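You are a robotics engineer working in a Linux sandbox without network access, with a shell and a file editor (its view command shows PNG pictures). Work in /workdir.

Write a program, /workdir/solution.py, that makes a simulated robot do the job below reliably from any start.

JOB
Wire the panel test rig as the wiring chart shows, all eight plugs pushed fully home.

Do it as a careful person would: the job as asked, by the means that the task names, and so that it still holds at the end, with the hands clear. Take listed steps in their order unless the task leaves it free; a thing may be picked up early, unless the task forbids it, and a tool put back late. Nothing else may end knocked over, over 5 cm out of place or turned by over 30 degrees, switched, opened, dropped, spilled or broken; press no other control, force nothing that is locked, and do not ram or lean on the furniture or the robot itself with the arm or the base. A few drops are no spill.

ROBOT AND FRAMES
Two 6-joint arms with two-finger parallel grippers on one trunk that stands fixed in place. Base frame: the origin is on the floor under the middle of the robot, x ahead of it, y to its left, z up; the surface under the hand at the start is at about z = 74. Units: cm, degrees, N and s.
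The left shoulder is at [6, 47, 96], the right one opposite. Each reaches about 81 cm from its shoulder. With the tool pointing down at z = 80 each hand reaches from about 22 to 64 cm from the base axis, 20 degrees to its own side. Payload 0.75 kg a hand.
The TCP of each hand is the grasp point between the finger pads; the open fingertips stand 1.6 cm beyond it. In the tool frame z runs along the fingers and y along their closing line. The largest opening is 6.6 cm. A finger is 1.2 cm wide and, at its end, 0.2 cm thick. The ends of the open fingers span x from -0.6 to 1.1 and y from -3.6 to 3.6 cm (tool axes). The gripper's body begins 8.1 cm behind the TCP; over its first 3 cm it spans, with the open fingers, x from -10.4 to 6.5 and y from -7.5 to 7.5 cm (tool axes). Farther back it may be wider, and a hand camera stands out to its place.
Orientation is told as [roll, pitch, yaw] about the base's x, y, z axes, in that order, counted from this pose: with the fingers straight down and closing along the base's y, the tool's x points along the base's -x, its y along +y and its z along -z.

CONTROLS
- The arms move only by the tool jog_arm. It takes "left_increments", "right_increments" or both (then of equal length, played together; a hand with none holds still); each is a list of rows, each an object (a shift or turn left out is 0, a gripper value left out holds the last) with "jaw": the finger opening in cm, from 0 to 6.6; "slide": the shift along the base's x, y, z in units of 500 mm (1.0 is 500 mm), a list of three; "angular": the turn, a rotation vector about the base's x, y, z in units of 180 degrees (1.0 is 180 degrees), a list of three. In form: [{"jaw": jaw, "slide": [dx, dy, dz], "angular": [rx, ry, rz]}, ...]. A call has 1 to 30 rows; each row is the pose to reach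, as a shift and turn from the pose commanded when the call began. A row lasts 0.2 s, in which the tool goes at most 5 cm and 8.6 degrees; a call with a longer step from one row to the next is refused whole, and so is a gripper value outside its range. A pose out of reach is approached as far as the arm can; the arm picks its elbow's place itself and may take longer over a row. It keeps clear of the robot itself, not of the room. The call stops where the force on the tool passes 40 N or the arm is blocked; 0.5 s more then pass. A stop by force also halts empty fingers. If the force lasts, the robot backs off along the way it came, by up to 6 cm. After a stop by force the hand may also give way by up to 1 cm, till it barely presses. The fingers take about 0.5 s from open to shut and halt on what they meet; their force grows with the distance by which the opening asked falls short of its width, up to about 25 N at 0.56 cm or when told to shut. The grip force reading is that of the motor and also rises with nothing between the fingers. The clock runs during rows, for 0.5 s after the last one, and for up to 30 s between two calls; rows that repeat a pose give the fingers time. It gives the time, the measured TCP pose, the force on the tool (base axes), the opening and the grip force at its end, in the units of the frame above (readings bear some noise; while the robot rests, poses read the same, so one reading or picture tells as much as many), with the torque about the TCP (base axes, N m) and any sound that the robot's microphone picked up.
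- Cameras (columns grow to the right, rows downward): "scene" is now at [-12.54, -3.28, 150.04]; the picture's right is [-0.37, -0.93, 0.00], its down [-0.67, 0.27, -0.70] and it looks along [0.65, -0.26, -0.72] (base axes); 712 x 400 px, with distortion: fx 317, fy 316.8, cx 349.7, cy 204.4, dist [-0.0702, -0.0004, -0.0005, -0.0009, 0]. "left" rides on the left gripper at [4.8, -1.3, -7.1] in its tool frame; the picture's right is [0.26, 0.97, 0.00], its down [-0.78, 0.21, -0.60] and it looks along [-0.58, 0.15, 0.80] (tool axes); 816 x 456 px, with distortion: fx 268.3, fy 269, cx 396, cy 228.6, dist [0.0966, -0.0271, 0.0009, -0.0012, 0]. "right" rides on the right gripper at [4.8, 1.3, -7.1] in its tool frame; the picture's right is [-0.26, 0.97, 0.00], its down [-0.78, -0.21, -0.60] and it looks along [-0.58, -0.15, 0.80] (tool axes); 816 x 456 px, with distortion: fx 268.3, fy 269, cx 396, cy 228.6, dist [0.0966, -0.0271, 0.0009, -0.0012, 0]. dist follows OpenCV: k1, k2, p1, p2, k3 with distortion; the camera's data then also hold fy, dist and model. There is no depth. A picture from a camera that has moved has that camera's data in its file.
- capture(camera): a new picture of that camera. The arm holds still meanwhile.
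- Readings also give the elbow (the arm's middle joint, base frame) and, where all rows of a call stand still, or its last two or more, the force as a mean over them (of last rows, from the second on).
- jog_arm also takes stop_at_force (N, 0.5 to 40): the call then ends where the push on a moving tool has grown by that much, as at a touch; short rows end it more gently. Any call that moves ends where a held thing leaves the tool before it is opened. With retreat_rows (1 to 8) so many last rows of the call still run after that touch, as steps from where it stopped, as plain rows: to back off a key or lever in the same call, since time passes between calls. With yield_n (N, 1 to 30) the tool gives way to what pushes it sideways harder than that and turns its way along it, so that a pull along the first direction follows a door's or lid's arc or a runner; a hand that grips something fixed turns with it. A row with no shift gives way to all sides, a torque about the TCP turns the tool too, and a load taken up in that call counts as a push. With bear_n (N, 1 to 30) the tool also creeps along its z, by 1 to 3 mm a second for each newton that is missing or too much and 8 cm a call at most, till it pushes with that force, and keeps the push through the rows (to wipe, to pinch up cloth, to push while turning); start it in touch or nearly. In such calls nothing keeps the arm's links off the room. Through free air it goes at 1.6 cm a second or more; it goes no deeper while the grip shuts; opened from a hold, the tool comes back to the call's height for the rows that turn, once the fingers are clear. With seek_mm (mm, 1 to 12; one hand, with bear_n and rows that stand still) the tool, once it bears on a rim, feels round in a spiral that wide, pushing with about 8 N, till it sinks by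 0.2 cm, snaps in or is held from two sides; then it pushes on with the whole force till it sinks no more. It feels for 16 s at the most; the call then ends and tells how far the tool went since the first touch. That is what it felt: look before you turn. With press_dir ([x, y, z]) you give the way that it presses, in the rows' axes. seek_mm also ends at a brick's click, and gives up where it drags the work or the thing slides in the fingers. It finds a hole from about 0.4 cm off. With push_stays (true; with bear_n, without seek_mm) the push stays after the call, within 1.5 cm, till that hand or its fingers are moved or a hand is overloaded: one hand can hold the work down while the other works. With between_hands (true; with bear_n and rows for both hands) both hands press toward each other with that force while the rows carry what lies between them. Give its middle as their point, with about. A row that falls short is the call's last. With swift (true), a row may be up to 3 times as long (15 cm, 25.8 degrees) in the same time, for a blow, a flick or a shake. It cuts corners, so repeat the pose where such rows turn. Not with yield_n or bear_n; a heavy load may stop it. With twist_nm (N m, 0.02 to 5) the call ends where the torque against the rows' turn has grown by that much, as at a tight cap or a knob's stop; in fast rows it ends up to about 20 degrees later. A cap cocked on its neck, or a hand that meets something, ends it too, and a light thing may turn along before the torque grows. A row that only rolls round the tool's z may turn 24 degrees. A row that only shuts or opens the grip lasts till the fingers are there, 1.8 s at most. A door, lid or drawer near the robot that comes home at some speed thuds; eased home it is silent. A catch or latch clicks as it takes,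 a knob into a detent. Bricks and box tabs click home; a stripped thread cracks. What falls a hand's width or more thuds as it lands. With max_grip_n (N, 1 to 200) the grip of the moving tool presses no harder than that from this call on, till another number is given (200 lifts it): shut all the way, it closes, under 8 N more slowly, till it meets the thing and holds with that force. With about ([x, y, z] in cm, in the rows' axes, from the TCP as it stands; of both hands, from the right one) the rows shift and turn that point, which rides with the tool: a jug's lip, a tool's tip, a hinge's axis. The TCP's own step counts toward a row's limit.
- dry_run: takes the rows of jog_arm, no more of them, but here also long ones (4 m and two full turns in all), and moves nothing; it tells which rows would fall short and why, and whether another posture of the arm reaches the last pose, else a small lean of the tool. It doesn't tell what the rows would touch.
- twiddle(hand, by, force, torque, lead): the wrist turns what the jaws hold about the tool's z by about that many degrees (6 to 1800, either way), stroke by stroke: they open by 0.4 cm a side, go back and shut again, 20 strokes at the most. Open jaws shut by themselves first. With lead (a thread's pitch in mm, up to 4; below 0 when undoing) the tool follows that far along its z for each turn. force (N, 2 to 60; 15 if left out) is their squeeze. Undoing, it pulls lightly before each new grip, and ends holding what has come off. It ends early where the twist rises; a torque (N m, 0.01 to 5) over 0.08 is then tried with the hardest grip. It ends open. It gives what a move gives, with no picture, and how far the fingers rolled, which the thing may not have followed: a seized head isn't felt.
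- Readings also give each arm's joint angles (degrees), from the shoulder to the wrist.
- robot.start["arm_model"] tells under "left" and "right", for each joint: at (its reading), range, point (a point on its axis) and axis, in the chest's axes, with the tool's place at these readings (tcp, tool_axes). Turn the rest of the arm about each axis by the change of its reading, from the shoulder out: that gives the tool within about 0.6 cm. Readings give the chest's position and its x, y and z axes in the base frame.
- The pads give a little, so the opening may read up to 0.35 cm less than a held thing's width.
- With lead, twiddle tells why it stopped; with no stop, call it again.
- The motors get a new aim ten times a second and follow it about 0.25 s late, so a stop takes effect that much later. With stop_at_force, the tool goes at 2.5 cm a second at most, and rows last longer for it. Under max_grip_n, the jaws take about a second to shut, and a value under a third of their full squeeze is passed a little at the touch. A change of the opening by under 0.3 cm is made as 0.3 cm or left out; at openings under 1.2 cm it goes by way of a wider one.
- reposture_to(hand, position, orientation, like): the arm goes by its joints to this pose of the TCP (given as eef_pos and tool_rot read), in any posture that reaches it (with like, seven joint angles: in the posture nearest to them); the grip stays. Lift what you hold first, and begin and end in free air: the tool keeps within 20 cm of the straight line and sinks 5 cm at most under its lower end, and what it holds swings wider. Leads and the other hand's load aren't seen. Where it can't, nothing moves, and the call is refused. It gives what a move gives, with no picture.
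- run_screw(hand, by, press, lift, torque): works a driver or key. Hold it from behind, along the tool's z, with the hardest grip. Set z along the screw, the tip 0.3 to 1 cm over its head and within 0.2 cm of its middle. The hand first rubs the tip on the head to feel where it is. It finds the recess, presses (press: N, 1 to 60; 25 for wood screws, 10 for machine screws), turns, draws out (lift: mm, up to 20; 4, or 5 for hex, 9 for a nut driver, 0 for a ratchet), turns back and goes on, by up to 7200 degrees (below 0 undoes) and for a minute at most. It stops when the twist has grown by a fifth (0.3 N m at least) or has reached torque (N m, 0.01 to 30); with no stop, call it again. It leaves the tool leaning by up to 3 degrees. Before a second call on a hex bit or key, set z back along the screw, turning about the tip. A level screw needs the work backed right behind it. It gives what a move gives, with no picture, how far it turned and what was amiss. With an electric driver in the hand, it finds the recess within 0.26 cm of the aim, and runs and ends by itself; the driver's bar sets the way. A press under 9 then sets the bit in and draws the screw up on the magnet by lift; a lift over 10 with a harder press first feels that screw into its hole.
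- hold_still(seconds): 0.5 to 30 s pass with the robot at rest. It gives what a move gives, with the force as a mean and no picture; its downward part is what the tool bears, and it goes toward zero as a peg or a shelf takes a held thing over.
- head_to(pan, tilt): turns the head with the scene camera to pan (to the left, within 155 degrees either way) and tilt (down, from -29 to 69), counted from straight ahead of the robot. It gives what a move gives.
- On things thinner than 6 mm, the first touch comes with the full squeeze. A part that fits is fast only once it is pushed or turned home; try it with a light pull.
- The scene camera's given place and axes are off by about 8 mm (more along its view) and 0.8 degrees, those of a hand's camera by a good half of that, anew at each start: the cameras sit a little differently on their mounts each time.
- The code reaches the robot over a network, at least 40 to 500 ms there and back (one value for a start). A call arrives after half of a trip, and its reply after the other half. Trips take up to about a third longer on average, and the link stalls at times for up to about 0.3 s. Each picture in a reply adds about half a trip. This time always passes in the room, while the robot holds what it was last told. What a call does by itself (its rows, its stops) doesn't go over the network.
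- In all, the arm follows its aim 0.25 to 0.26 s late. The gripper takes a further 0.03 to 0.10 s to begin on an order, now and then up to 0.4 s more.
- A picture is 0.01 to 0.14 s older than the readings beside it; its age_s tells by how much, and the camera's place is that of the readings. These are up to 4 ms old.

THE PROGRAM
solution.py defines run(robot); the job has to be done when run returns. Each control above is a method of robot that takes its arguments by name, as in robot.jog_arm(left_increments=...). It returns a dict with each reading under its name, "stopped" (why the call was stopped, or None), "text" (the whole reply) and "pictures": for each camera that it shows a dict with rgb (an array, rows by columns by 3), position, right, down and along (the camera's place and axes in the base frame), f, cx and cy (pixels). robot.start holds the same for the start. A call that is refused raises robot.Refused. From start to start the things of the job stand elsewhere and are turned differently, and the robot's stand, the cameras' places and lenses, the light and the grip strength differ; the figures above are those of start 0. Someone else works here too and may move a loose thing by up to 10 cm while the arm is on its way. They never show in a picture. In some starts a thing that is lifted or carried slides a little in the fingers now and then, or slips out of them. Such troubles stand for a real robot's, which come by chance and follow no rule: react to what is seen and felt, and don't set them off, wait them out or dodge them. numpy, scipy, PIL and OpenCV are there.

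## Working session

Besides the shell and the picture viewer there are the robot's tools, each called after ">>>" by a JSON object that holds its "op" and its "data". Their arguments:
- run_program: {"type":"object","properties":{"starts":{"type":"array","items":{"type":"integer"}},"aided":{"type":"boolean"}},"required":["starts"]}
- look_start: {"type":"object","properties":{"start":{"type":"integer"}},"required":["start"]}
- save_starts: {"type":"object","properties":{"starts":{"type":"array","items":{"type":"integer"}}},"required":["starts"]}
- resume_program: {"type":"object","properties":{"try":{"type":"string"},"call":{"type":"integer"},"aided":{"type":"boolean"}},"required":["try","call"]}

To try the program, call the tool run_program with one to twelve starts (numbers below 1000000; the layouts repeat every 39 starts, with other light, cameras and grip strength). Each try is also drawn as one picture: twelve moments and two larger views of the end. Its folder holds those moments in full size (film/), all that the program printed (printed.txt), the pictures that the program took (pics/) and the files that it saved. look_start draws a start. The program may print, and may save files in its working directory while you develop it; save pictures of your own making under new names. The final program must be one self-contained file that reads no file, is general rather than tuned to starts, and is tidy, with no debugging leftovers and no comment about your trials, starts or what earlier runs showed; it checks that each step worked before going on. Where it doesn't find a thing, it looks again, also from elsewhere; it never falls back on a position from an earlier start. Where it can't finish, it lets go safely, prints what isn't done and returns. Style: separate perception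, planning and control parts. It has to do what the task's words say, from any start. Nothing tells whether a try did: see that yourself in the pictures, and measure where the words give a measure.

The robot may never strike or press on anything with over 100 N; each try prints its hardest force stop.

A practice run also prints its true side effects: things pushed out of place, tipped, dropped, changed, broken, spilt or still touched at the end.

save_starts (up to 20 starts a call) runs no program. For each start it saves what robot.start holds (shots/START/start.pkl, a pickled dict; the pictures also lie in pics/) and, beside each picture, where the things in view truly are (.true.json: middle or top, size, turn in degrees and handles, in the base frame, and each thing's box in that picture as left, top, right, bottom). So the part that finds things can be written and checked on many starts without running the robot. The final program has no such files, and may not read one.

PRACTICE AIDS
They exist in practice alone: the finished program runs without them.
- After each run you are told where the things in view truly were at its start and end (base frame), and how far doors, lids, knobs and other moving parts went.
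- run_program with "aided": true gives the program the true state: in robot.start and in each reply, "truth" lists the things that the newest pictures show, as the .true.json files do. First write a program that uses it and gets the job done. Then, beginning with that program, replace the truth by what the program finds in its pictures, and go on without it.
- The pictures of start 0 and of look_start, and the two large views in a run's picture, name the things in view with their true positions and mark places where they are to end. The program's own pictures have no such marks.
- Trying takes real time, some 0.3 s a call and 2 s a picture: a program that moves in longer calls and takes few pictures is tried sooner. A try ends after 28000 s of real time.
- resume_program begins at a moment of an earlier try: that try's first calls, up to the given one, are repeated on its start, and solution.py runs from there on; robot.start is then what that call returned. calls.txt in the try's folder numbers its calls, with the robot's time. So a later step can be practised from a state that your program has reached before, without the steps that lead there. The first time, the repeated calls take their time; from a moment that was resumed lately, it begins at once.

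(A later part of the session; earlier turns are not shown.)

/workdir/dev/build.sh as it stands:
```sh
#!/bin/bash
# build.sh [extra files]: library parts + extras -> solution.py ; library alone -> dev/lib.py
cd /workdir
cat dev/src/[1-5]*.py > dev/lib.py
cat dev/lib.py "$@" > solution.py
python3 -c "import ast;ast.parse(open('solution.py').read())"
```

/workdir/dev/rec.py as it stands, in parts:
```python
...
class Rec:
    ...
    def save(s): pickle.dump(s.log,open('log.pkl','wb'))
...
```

>>> {"op": "run_program", "data": {"starts": [137,138,139,140,141,142,143,144], "aided": false}}

```text
start 137: the program ran to its end; ended at 596 s after 346 calls; force stops 0; side effects: none; picture: runs/030_start137/film.png
truly, at the start (base frame, cm): blue signal lead middle [27.1, 15.7, 75.3]; blue plug middle [37.1, 20.5, 75.6], turned -88.0 degrees; blue plug middle [37.4, 11.5, 75.6], turned -88.0 degrees; red power lead middle [27.5, -2.3, 75.3]; red plug middle [37.6, 2.5, 75.6], turned -89.0 degrees; red plug middle [37.9, -6.5, 75.6], turned -88.0 degrees; white lamp lead middle [28.0, -20.2, 75.3]; white plug middle [38.1, -15.5, 75.6], turned -88.0 degrees; white plug middle [38.3, -24.5, 75.6], turned -88.0 degrees; yellow keypad lead middle [28.5, -38.2, 75.3]; yellow plug middle [38.8, -33.5, 75.6], turned -89.0 degrees; yellow plug middle [39.0, -42.5, 75.6], turned -88.0 degrees; panel test rig middle [36.9, -11.0, 78.3], turned -88.0 degrees
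truly, at the end (base frame, cm): blue signal lead middle [35.0, -21.3, 76.5]; blue plug middle [44.5, -12.7, 78.2], turned -86.0 degrees; blue plug middle [45.0, -28.8, 78.2], turned -88.0 degrees; red power lead middle [34.5, 7.2, 76.4]; red plug middle [43.8, 16.7, 78.2], turned -88.0 degrees; red plug middle [44.3, -1.8, 78.2], turned -89.0 degrees; white lamp lead middle [35.3, -27.0, 76.6]; white plug middle [44.7, -18.0, 78.2], turned -88.0 degrees; white plug middle [45.2, -35.8, 78.2], turned -89.0 degrees; yellow keypad lead middle [34.3, -0.5, 76.6]; yellow plug middle [44.3, 6.7, 78.2], turned -88.0 degrees; yellow plug middle [44.7, -7.0, 78.2], turned -89.0 degrees; panel test rig middle [37.0, -11.0, 78.3], turned -88.0 degrees
All eight plugs are home.

start 138: the program ran to its end; ended at 638 s after 353 calls; force stops 0; side effects: none; picture: runs/030_start138/film.png
truly, at the start (base frame, cm): blue signal lead middle [27.5, 24.2, 75.3]; blue plug middle [37.6, 28.7, 75.6], turned -90.0 degrees; blue plug middle [37.7, 19.7, 75.6], turned -90.0 degrees; red power lead middle [27.5, 6.2, 75.3]; red plug middle [37.7, 10.7, 75.6], turned -90.0 degrees; red plug middle [37.7, 1.7, 75.6], turned -90.0 degrees; white lamp lead middle [27.6, -11.8, 75.3]; white plug middle [37.7, -7.3, 75.6], turned -90.0 degrees; white plug middle [37.8, -16.3, 75.6], turned -90.0 degrees; yellow keypad lead middle [27.6, -29.8, 75.3]; yellow plug middle [38.0, -25.3, 75.6], turned -90.0 degrees; yellow plug middle [38.1, -34.3, 75.6], turned -90.0 degrees; panel test rig middle [36.7, -2.8, 78.3], turned -90.0 degrees; wiring chart middle [65.9, 2.2, 87.3], turned -90.0 degrees
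truly, at the end (base frame, cm): blue signal lead middle [34.5, -13.0, 76.5]; blue plug middle [44.3, -4.6, 78.2], turned -90.0 degrees; blue plug middle [44.3, -20.7, 78.2], turned -90.0 degrees; red power lead middle [34.7, 15.5, 76.4]; red plug middle [44.2, 24.7, 78.2], turned -89.0 degrees; red plug middle [44.3, 6.3, 78.2], turned -90.0 degrees; white lamp lead middle [34.7, -18.6, 76.6]; white plug middle [44.3, -9.9, 78.2], turned -90.0 degrees; white plug middle [44.3, -27.7, 78.2], turned -90.0 degrees; yellow keypad lead middle [34.3, 7.8, 76.5]; yellow plug middle [44.5, 14.8, 78.2], turned -90.0 degrees; yellow plug middle [44.5, 1.1, 78.2], turned -90.0 degrees; panel test rig middle [36.7, -2.8, 78.3], turned -90.0 degrees
All eight plugs are home.

start 139: the program ran to its end; ended at 680 s after 356 calls; force stops 0; side effects: none; picture: runs/030_start139/film.png
truly, at the start (base frame, cm): blue signal lead middle [23.7, 14.5, 75.3]; blue plug middle [33.8, 19.0, 75.6], turned -90.0 degrees; blue plug middle [33.8, 10.0, 75.6], turned -90.0 degrees; red power lead middle [23.7, -3.5, 75.3]; red plug middle [33.9, 1.0, 75.6], turned -90.0 degrees; red plug middle [33.9, -8.0, 75.6], turned -90.0 degrees; white lamp lead middle [23.7, -21.5, 75.3]; white plug middle [33.8, -17.0, 75.6], turned -90.0 degrees; white plug middle [33.8, -26.0, 75.6], turned -90.0 degrees; yellow keypad lead middle [23.7, -39.5, 75.3]; yellow plug middle [34.1, -35.0, 75.6], turned -90.0 degrees; yellow plug middle [34.1, -44.0, 75.6], turned -90.0 degrees; panel test rig middle [32.8, -12.5, 78.3], turned -90.0 degrees; wiring chart middle [63.8, -16.0, 87.3], turned -89.0 degrees
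truly, at the end (base frame, cm): blue signal lead middle [30.7, -22.6, 76.5]; blue plug middle [40.4, -14.3, 78.2], turned -90.0 degrees; blue plug middle [40.4, -30.5, 78.2], turned -90.0 degrees; red power lead middle [30.9, 5.7, 76.4]; red plug middle [40.4, 15.0, 78.2], turned -89.0 degrees; red plug middle [40.4, -3.5, 78.2], turned -90.0 degrees; white lamp lead middle [30.8, -28.4, 76.7]; white plug middle [40.4, -19.7, 78.2], turned -90.0 degrees; white plug middle [40.4, -37.5, 78.3], turned -90.0 degrees; yellow keypad lead middle [30.5, -1.7, 76.6]; yellow plug middle [40.7, 5.0, 78.2], turned -90.0 degrees; yellow plug middle [40.7, -8.7, 78.2], turned -90.0 degrees; panel test rig middle [32.9, -12.5, 78.3], turned -90.0 degrees
All eight plugs are home.

start 140: the program ran to its end; ended at 719 s after 369 calls; force stops 0; side effects: none; picture: runs/030_start140/film.png
truly, at the start (base frame, cm): blue signal lead middle [38.9, 5.6, 75.3]; blue plug middle [49.0, 10.5, 75.6], turned -88.0 degrees; blue plug middle [49.3, 1.5, 75.6], turned -88.0 degrees; red power lead middle [39.6, -12.4, 75.3]; red plug middle [49.6, -7.5, 75.6], turned -88.0 degrees; red plug middle [50.0, -16.5, 75.6], turned -88.0 degrees; white lamp lead middle [40.2, -30.3, 75.3]; white plug middle [50.3, -25.5, 75.6], turned -88.0 degrees; white plug middle [50.6, -34.5, 75.6], turned -88.0 degrees; yellow keypad lead middle [40.9, -48.3, 75.3]; yellow plug middle [51.2, -43.5, 75.6], turned -88.0 degrees; yellow plug middle [51.5, -52.5, 75.6], turned -88.0 degrees; panel test rig middle [49.0, -21.0, 78.3], turned -88.0 degrees; wiring chart middle [77.8, -22.5, 87.3], turned -90.0 degrees
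truly, at the end (base frame, cm): blue signal lead middle [47.2, -31.4, 76.5]; blue plug middle [56.7, -22.6, 78.2], turned -87.0 degrees; blue plug middle [57.2, -38.8, 78.2], turned -89.0 degrees; red power lead middle [46.5, -3.0, 76.4]; red plug middle [55.7, 6.7, 78.2], turned -88.0 degrees; red plug middle [56.3, -11.8, 78.2], turned -88.0 degrees; white lamp lead middle [47.6, -37.0, 76.7]; white plug middle [56.9, -28.0, 78.2], turned -88.0 degrees; white plug middle [57.5, -45.7, 78.2], turned -88.0 degrees; yellow keypad lead middle [46.3, -10.5, 76.7]; yellow plug middle [56.2, -3.3, 78.2], turned -88.0 degrees; yellow plug middle [56.7, -17.0, 78.2], turned -88.0 degrees; panel test rig middle [49.1, -21.0, 78.3], turned -88.0 degrees; wiring chart middle [77.8, -22.5, 87.3], turned -90.0 degrees
All eight plugs are home.

start 141: the program ran to its end; ended at 592 s after 353 calls; force stops 0; side effects: none; picture: runs/030_start141/film.png
truly, at the start (base frame, cm): blue signal lead middle [24.8, 11.0, 75.3]; blue plug middle [35.0, 15.4, 75.6], turned -90.0 degrees; blue plug middle [35.0, 6.4, 75.6], turned -90.0 degrees; red power lead middle [24.7, -7.1, 75.3]; red plug middle [34.9, -2.6, 75.6], turned -90.0 degrees; red plug middle [34.9, -11.6, 75.6], turned -90.0 degrees; white lamp lead middle [24.7, -25.0, 75.3]; white plug middle [34.9, -20.6, 75.6], turned -90.0 degrees; white plug middle [34.8, -29.6, 75.6], turned -90.0 degrees; yellow keypad lead middle [24.6, -43.0, 75.3]; yellow plug middle [35.1, -38.6, 75.6], turned -90.0 degrees; yellow plug middle [35.0, -47.6, 75.6], turned -90.0 degrees; panel test rig middle [33.8, -16.1, 78.3], turned -90.0 degrees; wiring chart middle [63.9, -23.0, 87.3], turned -91.0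 degrees
truly, at the end (base frame, cm): blue signal lead middle [31.7, -26.1, 76.5]; blue plug middle [41.4, -17.9, 78.2], turned -90.0 degrees; blue plug middle [41.4, -34.1, 78.2], turned -90.0 degrees; red power lead middle [32.0, 2.1, 76.4]; red plug middle [41.5, 11.4, 78.2], turned -90.0 degrees; red plug middle [41.5, -7.1, 78.2], turned -91.0 degrees; white lamp lead middle [31.8, -32.0, 76.7]; white plug middle [41.4, -23.3, 78.2], turned -90.0 degrees; white plug middle [41.4, -41.1, 78.2], turned -90.0 degrees; yellow keypad lead middle [31.5, -5.3, 76.6]; yellow plug middle [41.7, 1.4, 78.2], turned -90.0 degrees; yellow plug middle [41.7, -12.3, 78.2], turned -90.0 degrees; panel test rig middle [33.9, -16.1, 78.3], turned -90.0 degrees
All eight plugs are home.

start 142: the program ran to its end; ended at 686 s after 385 calls; force stops 0; side effects: none; picture: runs/030_start142/film.png
truly, at the start (base frame, cm): blue signal lead middle [28.7, 9.5, 75.3]; blue plug middle [38.8, 14.0, 75.6], turned -90.0 degrees; blue plug middle [38.8, 5.0, 75.6], turned -90.0 degrees; red power lead middle [28.7, -8.5, 75.3]; red plug middle [38.9, -4.0, 75.6], turned -90.0 degrees; red plug middle [38.9, -13.0, 75.6], turned -90.0 degrees; white lamp lead middle [28.7, -26.5, 75.3]; white plug middle [38.8, -22.0, 75.6], turned -90.0 degrees; white plug middle [38.8, -31.0, 75.6], turned -90.0 degrees; yellow keypad lead middle [28.7, -44.5, 75.3]; yellow plug middle [39.1, -40.0, 75.6], turned -90.0 degrees; yellow plug middle [39.1, -49.0, 75.6], turned -90.0 degrees; panel test rig middle [37.8, -17.5, 78.3], turned -90.0 degrees; wiring chart middle [66.4, -10.4, 87.3], turned -92.0 degrees
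truly, at the end (base frame, cm): blue signal lead middle [35.6, -28.3, 76.5]; blue plug middle [45.3, -19.5, 78.2], turned -87.0 degrees; blue plug middle [45.4, -35.6, 78.2], turned -89.0 degrees; red power lead middle [35.9, 0.7, 76.4]; red plug middle [45.5, 10.0, 78.2], turned -89.0 degrees; red plug middle [45.5, -8.5, 78.2], turned -91.0 degrees; white lamp lead middle [35.8, -33.2, 76.9]; white plug middle [45.4, -24.7, 78.2], turned -90.0 degrees; white plug middle [45.4, -42.5, 78.3], turned -90.0 degrees; yellow keypad lead middle [35.5, -6.9, 76.6]; yellow plug middle [45.7, 0.0, 78.2], turned -90.0 degrees; yellow plug middle [45.7, -13.7, 78.2], turned -90.0 degrees; panel test rig middle [37.9, -17.5, 78.3], turned -90.0 degrees
All eight plugs are home.

start 143: the program ran to its end; ended at 637 s after 363 calls; force stops 0; side effects: none; picture: runs/030_start143/film.png
truly, at the start (base frame, cm): blue signal lead middle [28.7, 14.5, 75.3]; blue plug middle [38.8, 19.0, 75.6], turned -90.0 degrees; blue plug middle [38.8, 10.0, 75.6], turned -90.0 degrees; red power lead middle [28.7, -3.5, 75.3]; red plug middle [38.9, 1.0, 75.6], turned -90.0 degrees; red plug middle [38.9, -8.0, 75.6], turned -90.0 degrees; white lamp lead middle [28.7, -21.5, 75.3]; white plug middle [38.9, -17.0, 75.6], turned -90.0 degrees; white plug middle [38.9, -26.0, 75.6], turned -90.0 degrees; yellow keypad lead middle [28.7, -39.5, 75.3]; yellow plug middle [39.1, -35.0, 75.6], turned -90.0 degrees; yellow plug middle [39.1, -44.0, 75.6], turned -90.0 degrees; panel test rig middle [37.8, -12.5, 78.3], turned -90.0 degrees; wiring chart middle [68.3, -7.7, 87.3], turned -98.0 degrees
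truly, at the end (base frame, cm): blue signal lead middle [35.7, -22.9, 76.5]; blue plug middle [45.4, -14.3, 78.2], turned -89.0 degrees; blue plug middle [45.4, -30.5, 78.2], turned -89.0 degrees; red power lead middle [35.9, 5.7, 76.4]; red plug middle [45.4, 15.0, 78.2], turned -89.0 degrees; red plug middle [45.4, -3.5, 78.2], turned -91.0 degrees; white lamp lead middle [35.8, -28.4, 76.7]; white plug middle [45.4, -19.7, 78.2], turned -90.0 degrees; white plug middle [45.4, -37.5, 78.2], turned -90.0 degrees; yellow keypad lead middle [35.5, -1.9, 76.7]; yellow plug middle [45.7, 5.0, 78.2], turned -90.0 degrees; yellow plug middle [45.7, -8.7, 78.2], turned -90.0 degrees; panel test rig middle [37.9, -12.5, 78.3], turned -90.0 degrees
All eight plugs are home.

start 144: the program ran to its end; ended at 614 s after 352 calls; force stops 0; side effects: none; picture: runs/030_start144/film.png
truly, at the start (base frame, cm): blue signal lead middle [24.0, 10.6, 75.3]; blue plug middle [34.0, 15.3, 75.6], turned -89.0 degrees; blue plug middle [34.3, 6.3, 75.6], turned -88.0 degrees; red power lead middle [24.4, -7.4, 75.3]; red plug middle [34.5, -2.7, 75.6], turned -89.0 degrees; red plug middle [34.7, -11.7, 75.6], turned -88.0 degrees; white lamp lead middle [24.9, -25.4, 75.3]; white plug middle [35.0, -20.6, 75.6], turned -89.0 degrees; white plug middle [35.2, -29.6, 75.6], turned -88.0 degrees; yellow keypad lead middle [25.4, -43.4, 75.3]; yellow plug middle [35.7, -38.6, 75.6], turned -89.0 degrees; yellow plug middle [35.9, -47.6, 75.6], turned -88.0 degrees; panel test rig middle [33.8, -16.2, 78.3], turned -89.0 degrees; wiring chart middle [63.9, -10.1, 87.3], turned -92.0 degrees
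truly, at the end (base frame, cm): blue signal lead middle [31.9, -26.4, 76.5]; blue plug middle [41.4, -17.8, 78.2], turned -88.0 degrees; blue plug middle [41.8, -34.0, 78.2], turned -89.0 degrees; red power lead middle [31.4, 1.9, 76.4]; red plug middle [40.7, 11.5, 78.2], turned -88.0 degrees; red plug middle [41.2, -7.0, 78.2], turned -89.0 degrees; white lamp lead middle [32.2, -32.1, 76.6]; white plug middle [41.6, -23.2, 78.2], turned -88.0 degrees; white plug middle [42.0, -41.0, 78.2], turned -88.0 degrees; yellow keypad lead middle [31.2, -5.5, 76.5]; yellow plug middle [41.2, 1.5, 78.2], turned -88.0 degrees; yellow plug middle [41.5, -12.2, 78.2], turned -89.0 degrees; panel test rig middle [33.8, -16.2, 78.3], turned -89.0 degrees
All eight plugs are home.
```

```bash
cd /workdir && ls runs/030_start142/pics | grep png | tr '\n' ' '; python3 - <<'E'
from PIL import Image, ImageDraw
import glob,os
fs=sorted(glob.glob('runs/030_start142/pics/*.png'))[-8:]
fs=[f for f in fs if 'right' in f][:6]
W=Image.new('RGB',(816*2,300*3))
for i,f in enumerate(fs):
    im=Image.open(f).convert('RGB').crop((0,0,816,300)); ImageDraw.Draw(im).text((4,4),os.path.basename(f),fill=(255,255,0))
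    W.paste(im,((i%2)*816,(i//2)*300))
W.save('dev/chk142.png')
E
```

```text
000_left.png 000_right.png 000_scene.png 003_right.png 006_right.png 010_left.png 012_left.png 015_left.png 016_right.png 017_left.png 018_right.png 021_right.png 030_right.png 049_right.png 052_left.png 053_right.png 056_right.png 065_right.png 083_right.png 086_left.png 087_right.png 089_left.png 102_left.png 103_right.png 105_left.png 118_left.png 119_right.png 121_right.png 133_left.png 134_right.png 137_right.png 148_left.png 149_right.png 152_right.png 160_right.png 177_right.png 180_left.png 181_right.png 183_right.png 191_right.png 209_right.png 211_left.png 212_right.png 219_right.png 234_right.png 236_left.png 237_right.png 239_left.png 251_left.png 269_left.png 272_left.png 273_right.png 275_right.png 286_left.png 287_right.png 289_right.png 300_left.png 301_right.png 303_right.png 314_left.png 315_right.png 317_right.png 329_right.png 347_right.png 349_left.png 350_right.png 352_right.png 361_right.png 376_right.png 378_left.png 379_right.png 382_right.png 393_right.png 410_right.png 413_right.png 417_right.png 420_right.png 423_right.png 426_left.png 429_right.png 433_right.png 
```

View /workdir/dev/chk142.png

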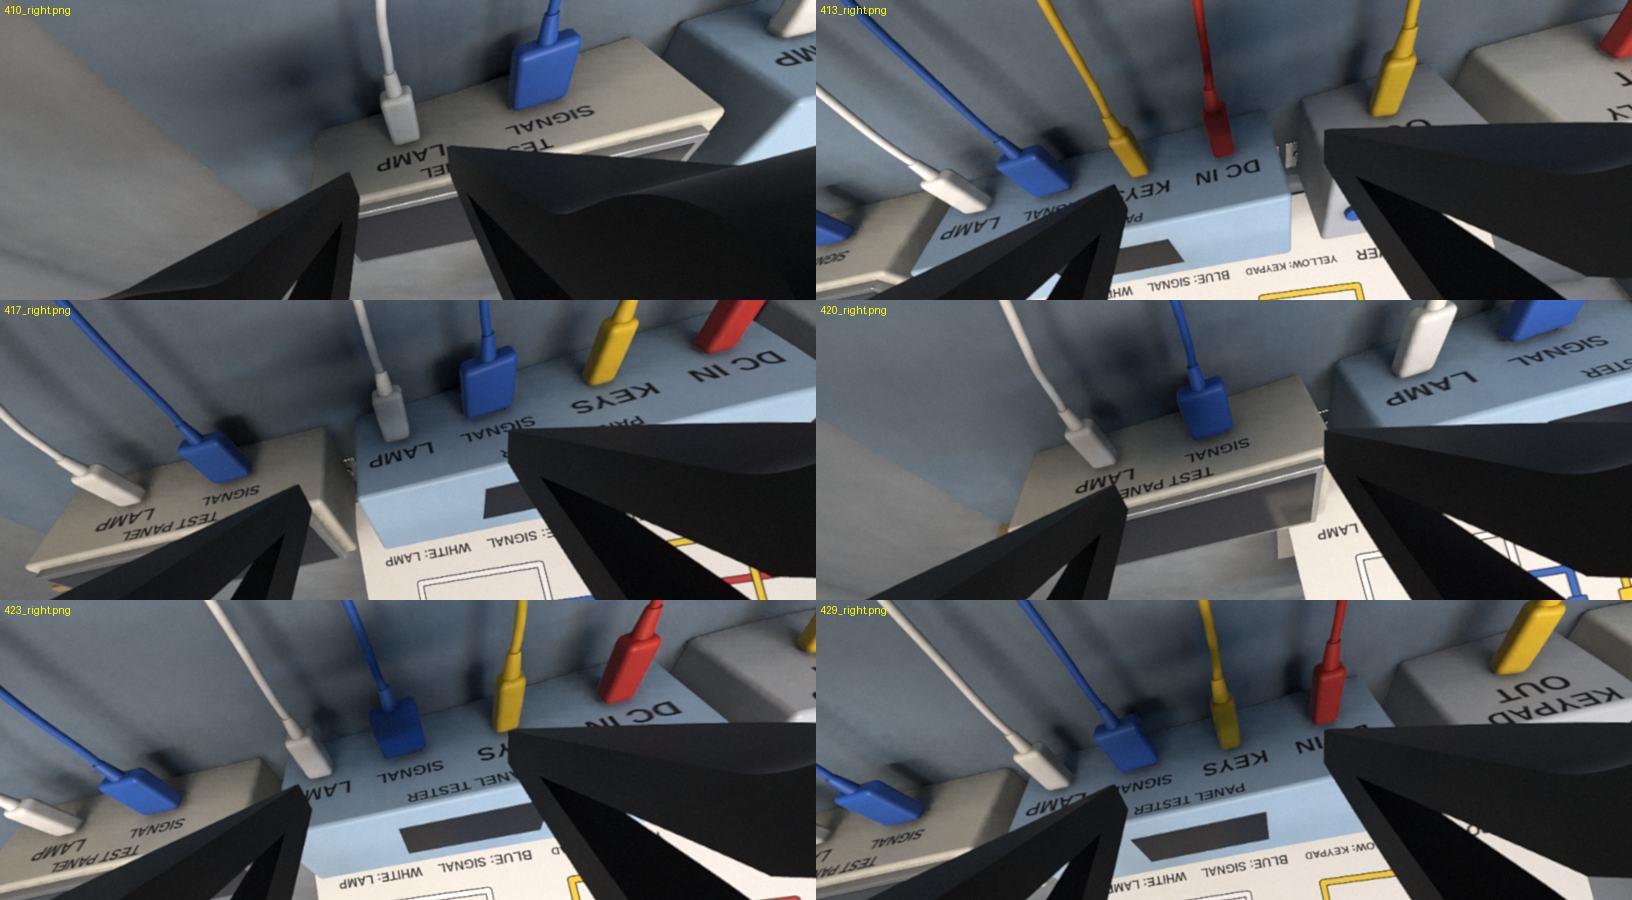

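```bash
cd /workdir && cp solution.py dev/solution_clean_v2.py && cat dev/dbg.py | head -150; cat dev/brief.sh dev/odd.sh
```

```text
# ---- development instrumentation
import pickle, time, traceback
np.set_printoptions(suppress=True,precision=2,linewidth=200)
import builtins
TRACE=open('trace.txt','w')
def print(*a,**k):
    builtins.print(*a,**k,file=TRACE,flush=True)
    if str(a[0]).startswith(('Setback','While','Not done','All eight','calls')): builtins.print(*a,**k)
class Rec:
    def __init__(s,robot):
        s._r=robot; s.start=robot.start; s.Refused=robot.Refused; s.log=[('start',{},s.strip(robot.start))]; s.truth=robot.start.get('truth'); s.n=0; s.pics=0; s.views=[]; s.rig=None; s.note(robot.start)
    def note(s,o):
        if o.get('truth'):
            s.truth=o['truth']
            for t in s.truth:
                if 'rig' in t['name']: s.rig=posed((*t['centre'][:2],75),yaw=t['yaw']+90)@posed((8.95,0,0))
    def strip(s,o): return {k:(v if k!='pictures' else {c:{a:b for a,b in p.items() if a!='rgb'} for c,p in v.items()}) for k,v in o.items()}
    def __getattr__(s,name):
        def f(**kw):
            o=getattr(s._r,name)(**kw); s.log.append((name,kw,s.strip(o))); s.n+=1; s.note(o); s.pics+=name=='capture'
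            ex=[l[:200] for l in o.get('text','').split('\n') if l and not l.startswith(('left_','right_','time','chest','head','stops so far')) and 'joints allow' not in l] if name!='capture' else []
            if ex and ex!=['heard: snap']: print(f'   #{s.n}',ex)
            return o
        return f
def deg(d): return np.r_[np.degrees(d[:3]),d[3:]]
def pp(P): return '(%.2f %.2f %.2f | %.1f %.1f %.1f)'%(*P[:3,3],*Rotation.from_matrix(P[:3,:3]).as_euler('xyz',degrees=True))
def truths(k):
    if R.rig is None: return ''
    return 'TRUE '+' '.join('(%.2f %.2f %.2f|%d %d)'%(*carried(inverse(R.rig),t['centre']),t['yaw']+90-heading(R.rig),t['tilt']) for t in R.truth if t['name']==k+' plug')
def wrap(cls,name,after=None,before=None):
    f=getattr(cls,name)
    def g(*a,**k):
        if before: before(*a,**k)
        o=f(*a,**k)
        if after: after(o,*a,**k)
        return o
    setattr(cls,name,g)
def _b(h,v,tool,joints,plugs): v.exp=h.calibration.camera(h.side,tool,joints)
def _a(o,h,v,tool,joints,plugs): print(f'   #{R.n} pic{R.pics} {h.side[0]} like {o[0]:.3f} ink {o[1]:.1f}',deg(offset(v.pose,v.exp)),'' if v.located else 'NOT LOCATED')
wrap(Hand,'locate',_a,_b)
wrap(Hand,'picture',lambda v,h: R.views.append((R.pics,R.n,h.side,{'pose':v.pose,'gap':v.gap},h.mount)))
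wrap(Hand,'look',lambda v,h,p: R.views[-1][3].update(pose=v.pose))
wrap(Job,'find_rig',lambda o,j: print('rig',pp(j.calibration.rig),'true',R.rig is not None and pp(R.rig)))
wrap(Job,'survey',lambda S,j,c: print(f"#{R.n} t={j.hands['left'].readings['time']:.0f} pic{R.pics} survey",' '.join(f"{p.colour[0]}({p.pose[0,3]:.1f},{p.pose[1,3]:.1f},{heading(p.pose):.0f},q{p.quality:.1f})" for p in S.sightings)))
wrap(Planner,'next_move',lambda m,*a: print('MOVE',m and f"{m.colour} {m.side} lean {m.lean} {pp(m.plug)} -> {pp(m.goal)} end {m.end}"))
wrap(BoardMap,'plug_near',lambda p,b,k,spot: b.view.pose[2,3]<25 and print('   hover',p and f'{pp(p.pose)} q{p.quality:.2f}',truths(k)))
wrap(Job,'grasp',lambda o,j,h,m: print(f'   #{R.n} took gap {h.gap} held',deg(offset(grip_pose(m.lean)@h.held,np.eye(4)))))
wrap(Job,'look_at_held',lambda o,j,h,m: print('   held change',deg(offset(inverse(STATE['held'])@h.held,np.eye(4))),'plug',pp(h.fingers@h.held),truths(m.colour)),lambda j,h,m: STATE.update(held=h.held))
def _pb(h,*a): STATE['press']=h; STATE['trace']=[]; print('   before press',pp(h.fingers@h.held),'F %.0f'%-h.read('force')[0])
def _pa(o,h,*a): STATE['press']=None; print(f'   #{R.n} press',bool(h.snapped or o<.1),' '.join(STATE['trace']),pp(h.fingers@h.held),h.gap)
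wrap(Hand,'press',_pa,_pb)
wrap(Hand,'jog',lambda o,h,*a,**k: STATE.get('press') is h and STATE['trace'].append('%.2f/%.0f%s'%((h.fingers@h.held)[0,3],-h.read('force')[0],'*' if 'snap' in str(o.get('heard')) else '')))
wrap(Hand,'move',lambda o,h,*a,**k: k.get('pace')==0.2 and print('   creep (%.2f %.2f %.2f)'%tuple((h.fingers@h.held)[:3,3]),end=''))
_fp=fit_plugged
def fit_plugged(view,k,seat):
    o=_fp(view,k,seat); print('   inspect',k,pp(o[0]),'q%.2f'%o[1],truths(k)); return o
_fh=fit_held
def fit_held(*a):
    o=_fh(*a); print('   heldfit q%.2f'%o[1]); return o
wrap(Hand,'bear_down',lambda o,h,f: print(f'   #{R.n} brace',pp(h.fingers@frame(place=FINGERTIP)),h.read('force')))
wrap(Job,'clear',None,lambda j,h: h.fingers[2,3]<3 and h.gap<.5 and print('   unbrace',pp(h.fingers@frame(place=FINGERTIP)),h.read('force')))
STATE={}
_run=run
def run(robot):
    global R
    R=Rec(robot); t=time.process_time()
    try: _run(R)
    except Exception: traceback.print_exc(); print(traceback.format_exc())
    finally:
        import resource
        print('calls',R.n,'MB',resource.getrusage(0).ru_maxrss//1024,'pics',R.pics,'cpu',round(time.process_time()-t),'time',max(l[2].get('time') or 0 for l in R.log))
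        pickle.dump(R.log,open('log.pkl','wb')); pickle.dump([(i,n,s,d['pose'],d['gap'],m) for i,n,s,d,m in R.views],open('views.pkl','wb'))
#!/bin/bash
# brief.sh RUN : the short story of each try
for d in /workdir/runs/$1*; do echo "== $(basename $d)"; python3 - $d <<'P'
import sys,re,os
o=[];m=''
for l in open(sys.argv[1]+('/trace.txt' if os.path.exists(sys.argv[1]+'/trace.txt') else '/printed.txt')):
    l=l.rstrip()
    if l.startswith('MOVE'):
        g=re.match(r'MOVE (\w)\w* (\w)\w* lean (\d+) \((\S+) (\S+) \S+ \| \S+ \S+ (\S+)\) -> \((\S+) (\S+) \S+ \| (\S+) .* end (\w+)',l)
        o.append(' '+(f"{g[1]}{g[2].upper()}{'' if g[3]=='20' else '/'+g[3]}({float(g[4]):.0f},{float(g[5]):.0f},{float(g[6]):.0f})"+(f">({float(g[7]):.0f},{float(g[8]):.0f})" if g[10]=='None' else '!') if g else 'NOMOVE'))
    elif ' press ' in l and '#' in l:
        t=re.findall(r'(-?\d+\.\d+)/(-?\d+)(\*?)',l); o.append(f"[{'ok' if 'True' in l else 'MISS'} {len(t)-1}st {max(int(a[1]) for a in t)}N {t[-1][0]}{'*' if '*' in l else ''}]")
    elif 'inspect' in l:
        g=re.search(r'\((\S+) .* q(\S+)',l)
        if float(g[1])<-.12 or float(g[2])<.7: o.append(f'<insp {g[1]} q{g[2]}>')
    elif 'hover' in l:
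        g=re.search(r' q(\S+)',l)
        if not g or float(g[1])<.85: o.append(f'<hover {g and g[1]}>')
    elif 'heldfit' in l:
        if float(l.split('q')[1])<.6: o.append('<'+l.strip()+'>')
    elif 'held change' in l:
        v=[float(a) for a in re.search(r'\[(.*?)\]',l)[1].split()]
        if abs(v[1])>4 or max(map(abs,v[3:]))>.25: o.append(f'<held {v[1]:.0f}deg {v[3]:.2f} {v[5]:.2f}>')
    elif 'NOT LOCATED' in l:
        g=re.search(r'(pic\d+) \w like (\S+) ink (\S+)',l)
        if float(g[3])>.3: o.append(f'<{g[1]} like {g[2]} ink {g[3]}>')
    elif 'unbrace' in l: pass
    elif ' brace ' in l: o.append('{B}')
    elif ' like ' in l or 'took gap' in l or 'survey' in l or 'before press' in l or l.startswith('rig'): pass
    else: o.append('\n  '+l[:220]+'\n')
print(''.join(o).replace('\n\n','\n'))
P
done
#!/bin/bash
# odd.sh RUN : like brief.sh, but only what is unusual
/workdir/dev/brief.sh $1 | sed -E 's/ [rbwy][LR](\/[0-9]+)?\([-0-9,]*\)>\([-0-9,]*\)/./g; s/\([-0-9,]*\)!(\{B\})?\[ok [0-9]+st (1[0-9]|2[0-6])N -?0\.[01][0-9]\*\]/\1/g' | grep -v -E "All eight|calls |^$"
```

```bash
cd /workdir && grep -h "inspect blue" runs/02[1-5]*/trace.txt | tail -60 | cut -c1-170 | awk 'NR%3==0'; dev/build.sh dev/dbg.py
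```

```text
   inspect blue (0.03 -1.79 3.20 | -0.5 -0.0 -0.2) q1.00 TRUE (-1.48 -1.74 3.20|0 90) (-1.42 -17.95 3.20|-1 91)
   inspect blue (0.06 -18.01 3.19 | 0.3 0.6 0.1) q1.00 TRUE (-5.75 2.20 0.60|38 90) (-1.35 -18.00 3.30|0 87)
   inspect blue (-0.02 -1.82 3.20 | -0.8 0.1 0.6) q0.90 TRUE (-1.45 -1.80 3.20|2 90) (-1.45 -17.90 3.20|-1 90)
   inspect blue (-0.00 -18.01 3.20 | 0.1 -0.1 -0.1) q1.00 TRUE (-1.42 -1.87 3.20|2 91) (-1.44 -17.97 3.20|0 91)
   inspect blue (0.07 -18.01 3.19 | -0.2 0.5 0.2) q1.00 TRUE (-1.45 -1.80 3.20|0 89) (-1.45 -18.00 3.30|0 87)
   inspect blue (0.06 -1.81 3.19 | 0.8 0.6 0.4) q1.00 TRUE (-1.38 -1.83 3.30|0 87) (-13.91 -9.01 0.60|-35 88)
   inspect blue (-0.00 -17.99 3.20 | -0.1 -0.0 -0.4) q1.00 TRUE (-1.38 -1.83 3.20|1 90) (-1.46 -18.03 3.20|0 91)
   inspect blue (-0.03 -17.98 3.20 | 2.7 -0.0 -0.5) q0.90 TRUE (-1.45 -1.81 3.20|0 90) (-1.41 -17.83 3.20|-1 90)
   inspect blue (0.05 -1.81 3.19 | 0.0 0.4 0.2) q1.00 TRUE (-1.35 -1.80 3.30|0 88) (-1.35 -18.00 3.20|0 89)
   inspect blue (0.04 -18.00 3.20 | 1.1 0.0 -0.0) q1.00 TRUE (-6.00 2.65 0.60|40 90) (-1.26 -17.94 3.20|0 89)
   inspect blue (0.01 -1.81 3.20 | 0.4 -0.0 0.2) q1.00 TRUE (-1.41 -1.86 3.20|0 91) (-1.58 -18.07 3.20|-1 91)
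   inspect blue (-0.01 -17.99 3.20 | 0.5 -0.1 -0.5) q1.00 TRUE (-1.52 -1.87 3.20|1 90) (-1.53 -18.07 3.20|-1 90)
   inspect blue (-0.07 -18.02 3.20 | 0.3 0.2 0.3) q1.00 TRUE (-5.49 2.16 0.60|40 90) (-1.44 -17.97 3.30|1 88)
   inspect blue (-0.00 -1.80 3.20 | -0.6 -0.1 -0.0) q1.00 TRUE (-1.42 -1.77 3.20|0 91) (-1.44 -17.77 3.20|-4 91)
   inspect blue (0.04 -1.82 3.19 | -0.1 0.3 0.1) q1.00 TRUE (-1.42 -1.87 3.20|0 89) (-1.44 -17.97 3.20|-2 89)
   inspect blue (0.02 -18.01 3.20 | 0.7 0.1 -0.1) q1.00 TRUE (-5.65 2.30 0.60|39 90) (-1.35 -18.00 3.20|0 89)
   inspect blue (0.01 -1.81 3.20 | 0.0 -0.0 0.2) q1.00 TRUE (-1.35 -1.80 3.20|0 90) (-1.35 -18.00 3.20|-1 91)
   inspect blue (0.05 -17.99 3.19 | 1.0 0.3 -0.2) q1.00 TRUE (-1.42 -1.87 3.20|1 89) (-1.44 -17.97 3.30|0 87)
   inspect blue (0.03 -18.02 3.20 | -0.2 -0.0 -0.1) q1.00 TRUE (-5.83 2.21 0.60|38 90) (-1.22 -18.04 3.20|0 90)
   inspect blue (0.01 -1.82 3.20 | 0.7 0.1 0.1) q1.00 TRUE (-1.38 -1.84 3.20|1 90) (-1.32 -17.94 3.20|0 91)
```

>>> {"op": "run_program", "data": {"starts": [142,116], "aided": true}}

```text
start 142: the program ran to its end; ended at 1018 s after 592 calls; force stops 2, the hardest at 51 N; side effects: none; picture: runs/031_start142/film.png
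truly, at the start (base frame, cm): blue signal lead middle [28.7, 9.5, 75.3]; blue plug middle [38.8, 14.0, 75.6], turned -90.0 degrees; blue plug middle [38.8, 5.0, 75.6], turned -90.0 degrees; red power lead middle [28.7, -8.5, 75.3]; red plug middle [38.9, -4.0, 75.6], turned -90.0 degrees; red plug middle [38.9, -13.0, 75.6], turned -90.0 degrees; white lamp lead middle [28.7, -26.5, 75.3]; white plug middle [38.8, -22.0, 75.6], turned -90.0 degrees; white plug middle [38.8, -31.0, 75.6], turned -90.0 degrees; yellow keypad lead middle [28.7, -44.5, 75.3]; yellow plug middle [39.1, -40.0, 75.6], turned -90.0 degrees; yellow plug middle [39.1, -49.0, 75.6], turned -90.0 degrees; panel test rig middle [37.8, -17.5, 78.3], turned -90.0 degrees; wiring chart middle [66.4, -10.4, 87.3], turned -92.0 degrees
truly, at the end (base frame, cm): blue signal lead middle [33.1, -29.6, 76.1]; blue plug middle [43.3, -20.1, 78.2], turned -90.0 degrees; blue plug middle [42.0, -37.4, 75.6], turned -95.0 degrees; red power lead middle [34.2, 0.2, 76.4]; red plug middle [44.0, 9.2, 78.2], turned -91.0 degrees; red plug middle [43.6, -9.3, 78.2], turned -92.0 degrees; white lamp lead middle [33.5, -33.5, 76.9]; white plug middle [43.2, -25.5, 78.2], turned -91.0 degrees; white plug middle [42.8, -43.2, 78.3], turned -92.0 degrees; yellow keypad lead middle [33.7, -7.5, 76.5]; yellow plug middle [44.0, -0.8, 78.2], turned -91.0 degrees; yellow plug middle [43.7, -14.5, 78.2], turned -91.0 degrees; panel test rig middle [35.8, -18.1, 78.3], turned -91.0 degrees
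Setback: stopped in row 5 (right hand): the force on the tool passed its limit at 40 N (the readings are from after the stop); the commanded pose is now the measured one.
Setback: stopped in row 9 (right hand): the held thing left the tool; the commanded pose is now the measured one.
Setback: the yellow plug does not go into tester KEYS.
Setback: stopped in row 5 (right hand): the force on the tool passed its limit at 51 N (the readings are from after the stop); the commanded pose is now the measured one.
Setback: the white plug is not where it was.
Setback: the white plug is not where it was.
All eight plugs are home.
calls 592 MB 180 pics 107 cpu 57 time 1018.3

start 116: the program ran to its end; ended at 576 s after 355 calls; force stops 0; side effects: none; picture: runs/031_start116/film.png
truly, at the start (base frame, cm): blue signal lead middle [38.7, 4.5, 75.3]; blue plug middle [48.8, 9.0, 75.6], turned -90.0 degrees; blue plug middle [48.8, 0.0, 75.6], turned -90.0 degrees; red power lead middle [38.7, -13.5, 75.3]; red plug middle [48.9, -9.0, 75.6], turned -90.0 degrees; red plug middle [48.9, -18.0, 75.6], turned -90.0 degrees; white lamp lead middle [38.7, -31.5, 75.3]; white plug middle [48.9, -27.0, 75.6], turned -90.0 degrees; white plug middle [48.9, -36.0, 75.6], turned -90.0 degrees; yellow keypad lead middle [38.7, -49.5, 75.3]; yellow plug middle [49.1, -45.0, 75.6], turned -90.0 degrees; yellow plug middle [49.1, -54.0, 75.6], turned -90.0 degrees; panel test rig middle [47.8, -22.5, 78.3], turned -90.0 degrees
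truly, at the end (base frame, cm): blue signal lead middle [45.7, -32.9, 76.5]; blue plug middle [55.4, -24.3, 78.2], turned -90.0 degrees; blue plug middle [55.4, -40.5, 78.2], turned -90.0 degrees; red power lead middle [45.9, -4.2, 76.5]; red plug middle [55.4, 5.0, 78.2], turned -89.0 degrees; red plug middle [55.4, -13.5, 78.2], turned -90.0 degrees; white lamp lead middle [45.8, -38.3, 76.7]; white plug middle [55.4, -29.7, 78.2], turned -90.0 degrees; white plug middle [55.4, -47.5, 78.2], turned -90.0 degrees; yellow keypad lead middle [45.5, -11.9, 76.6]; yellow plug middle [55.6, -5.0, 78.2], turned -90.0 degrees; yellow plug middle [55.7, -18.7, 78.2], turned -90.0 degrees; panel test rig middle [47.9, -22.5, 78.3], turned -90.0 degrees
All eight plugs are home.
calls 355 MB 175 pics 73 cpu 50 time 576.2
```

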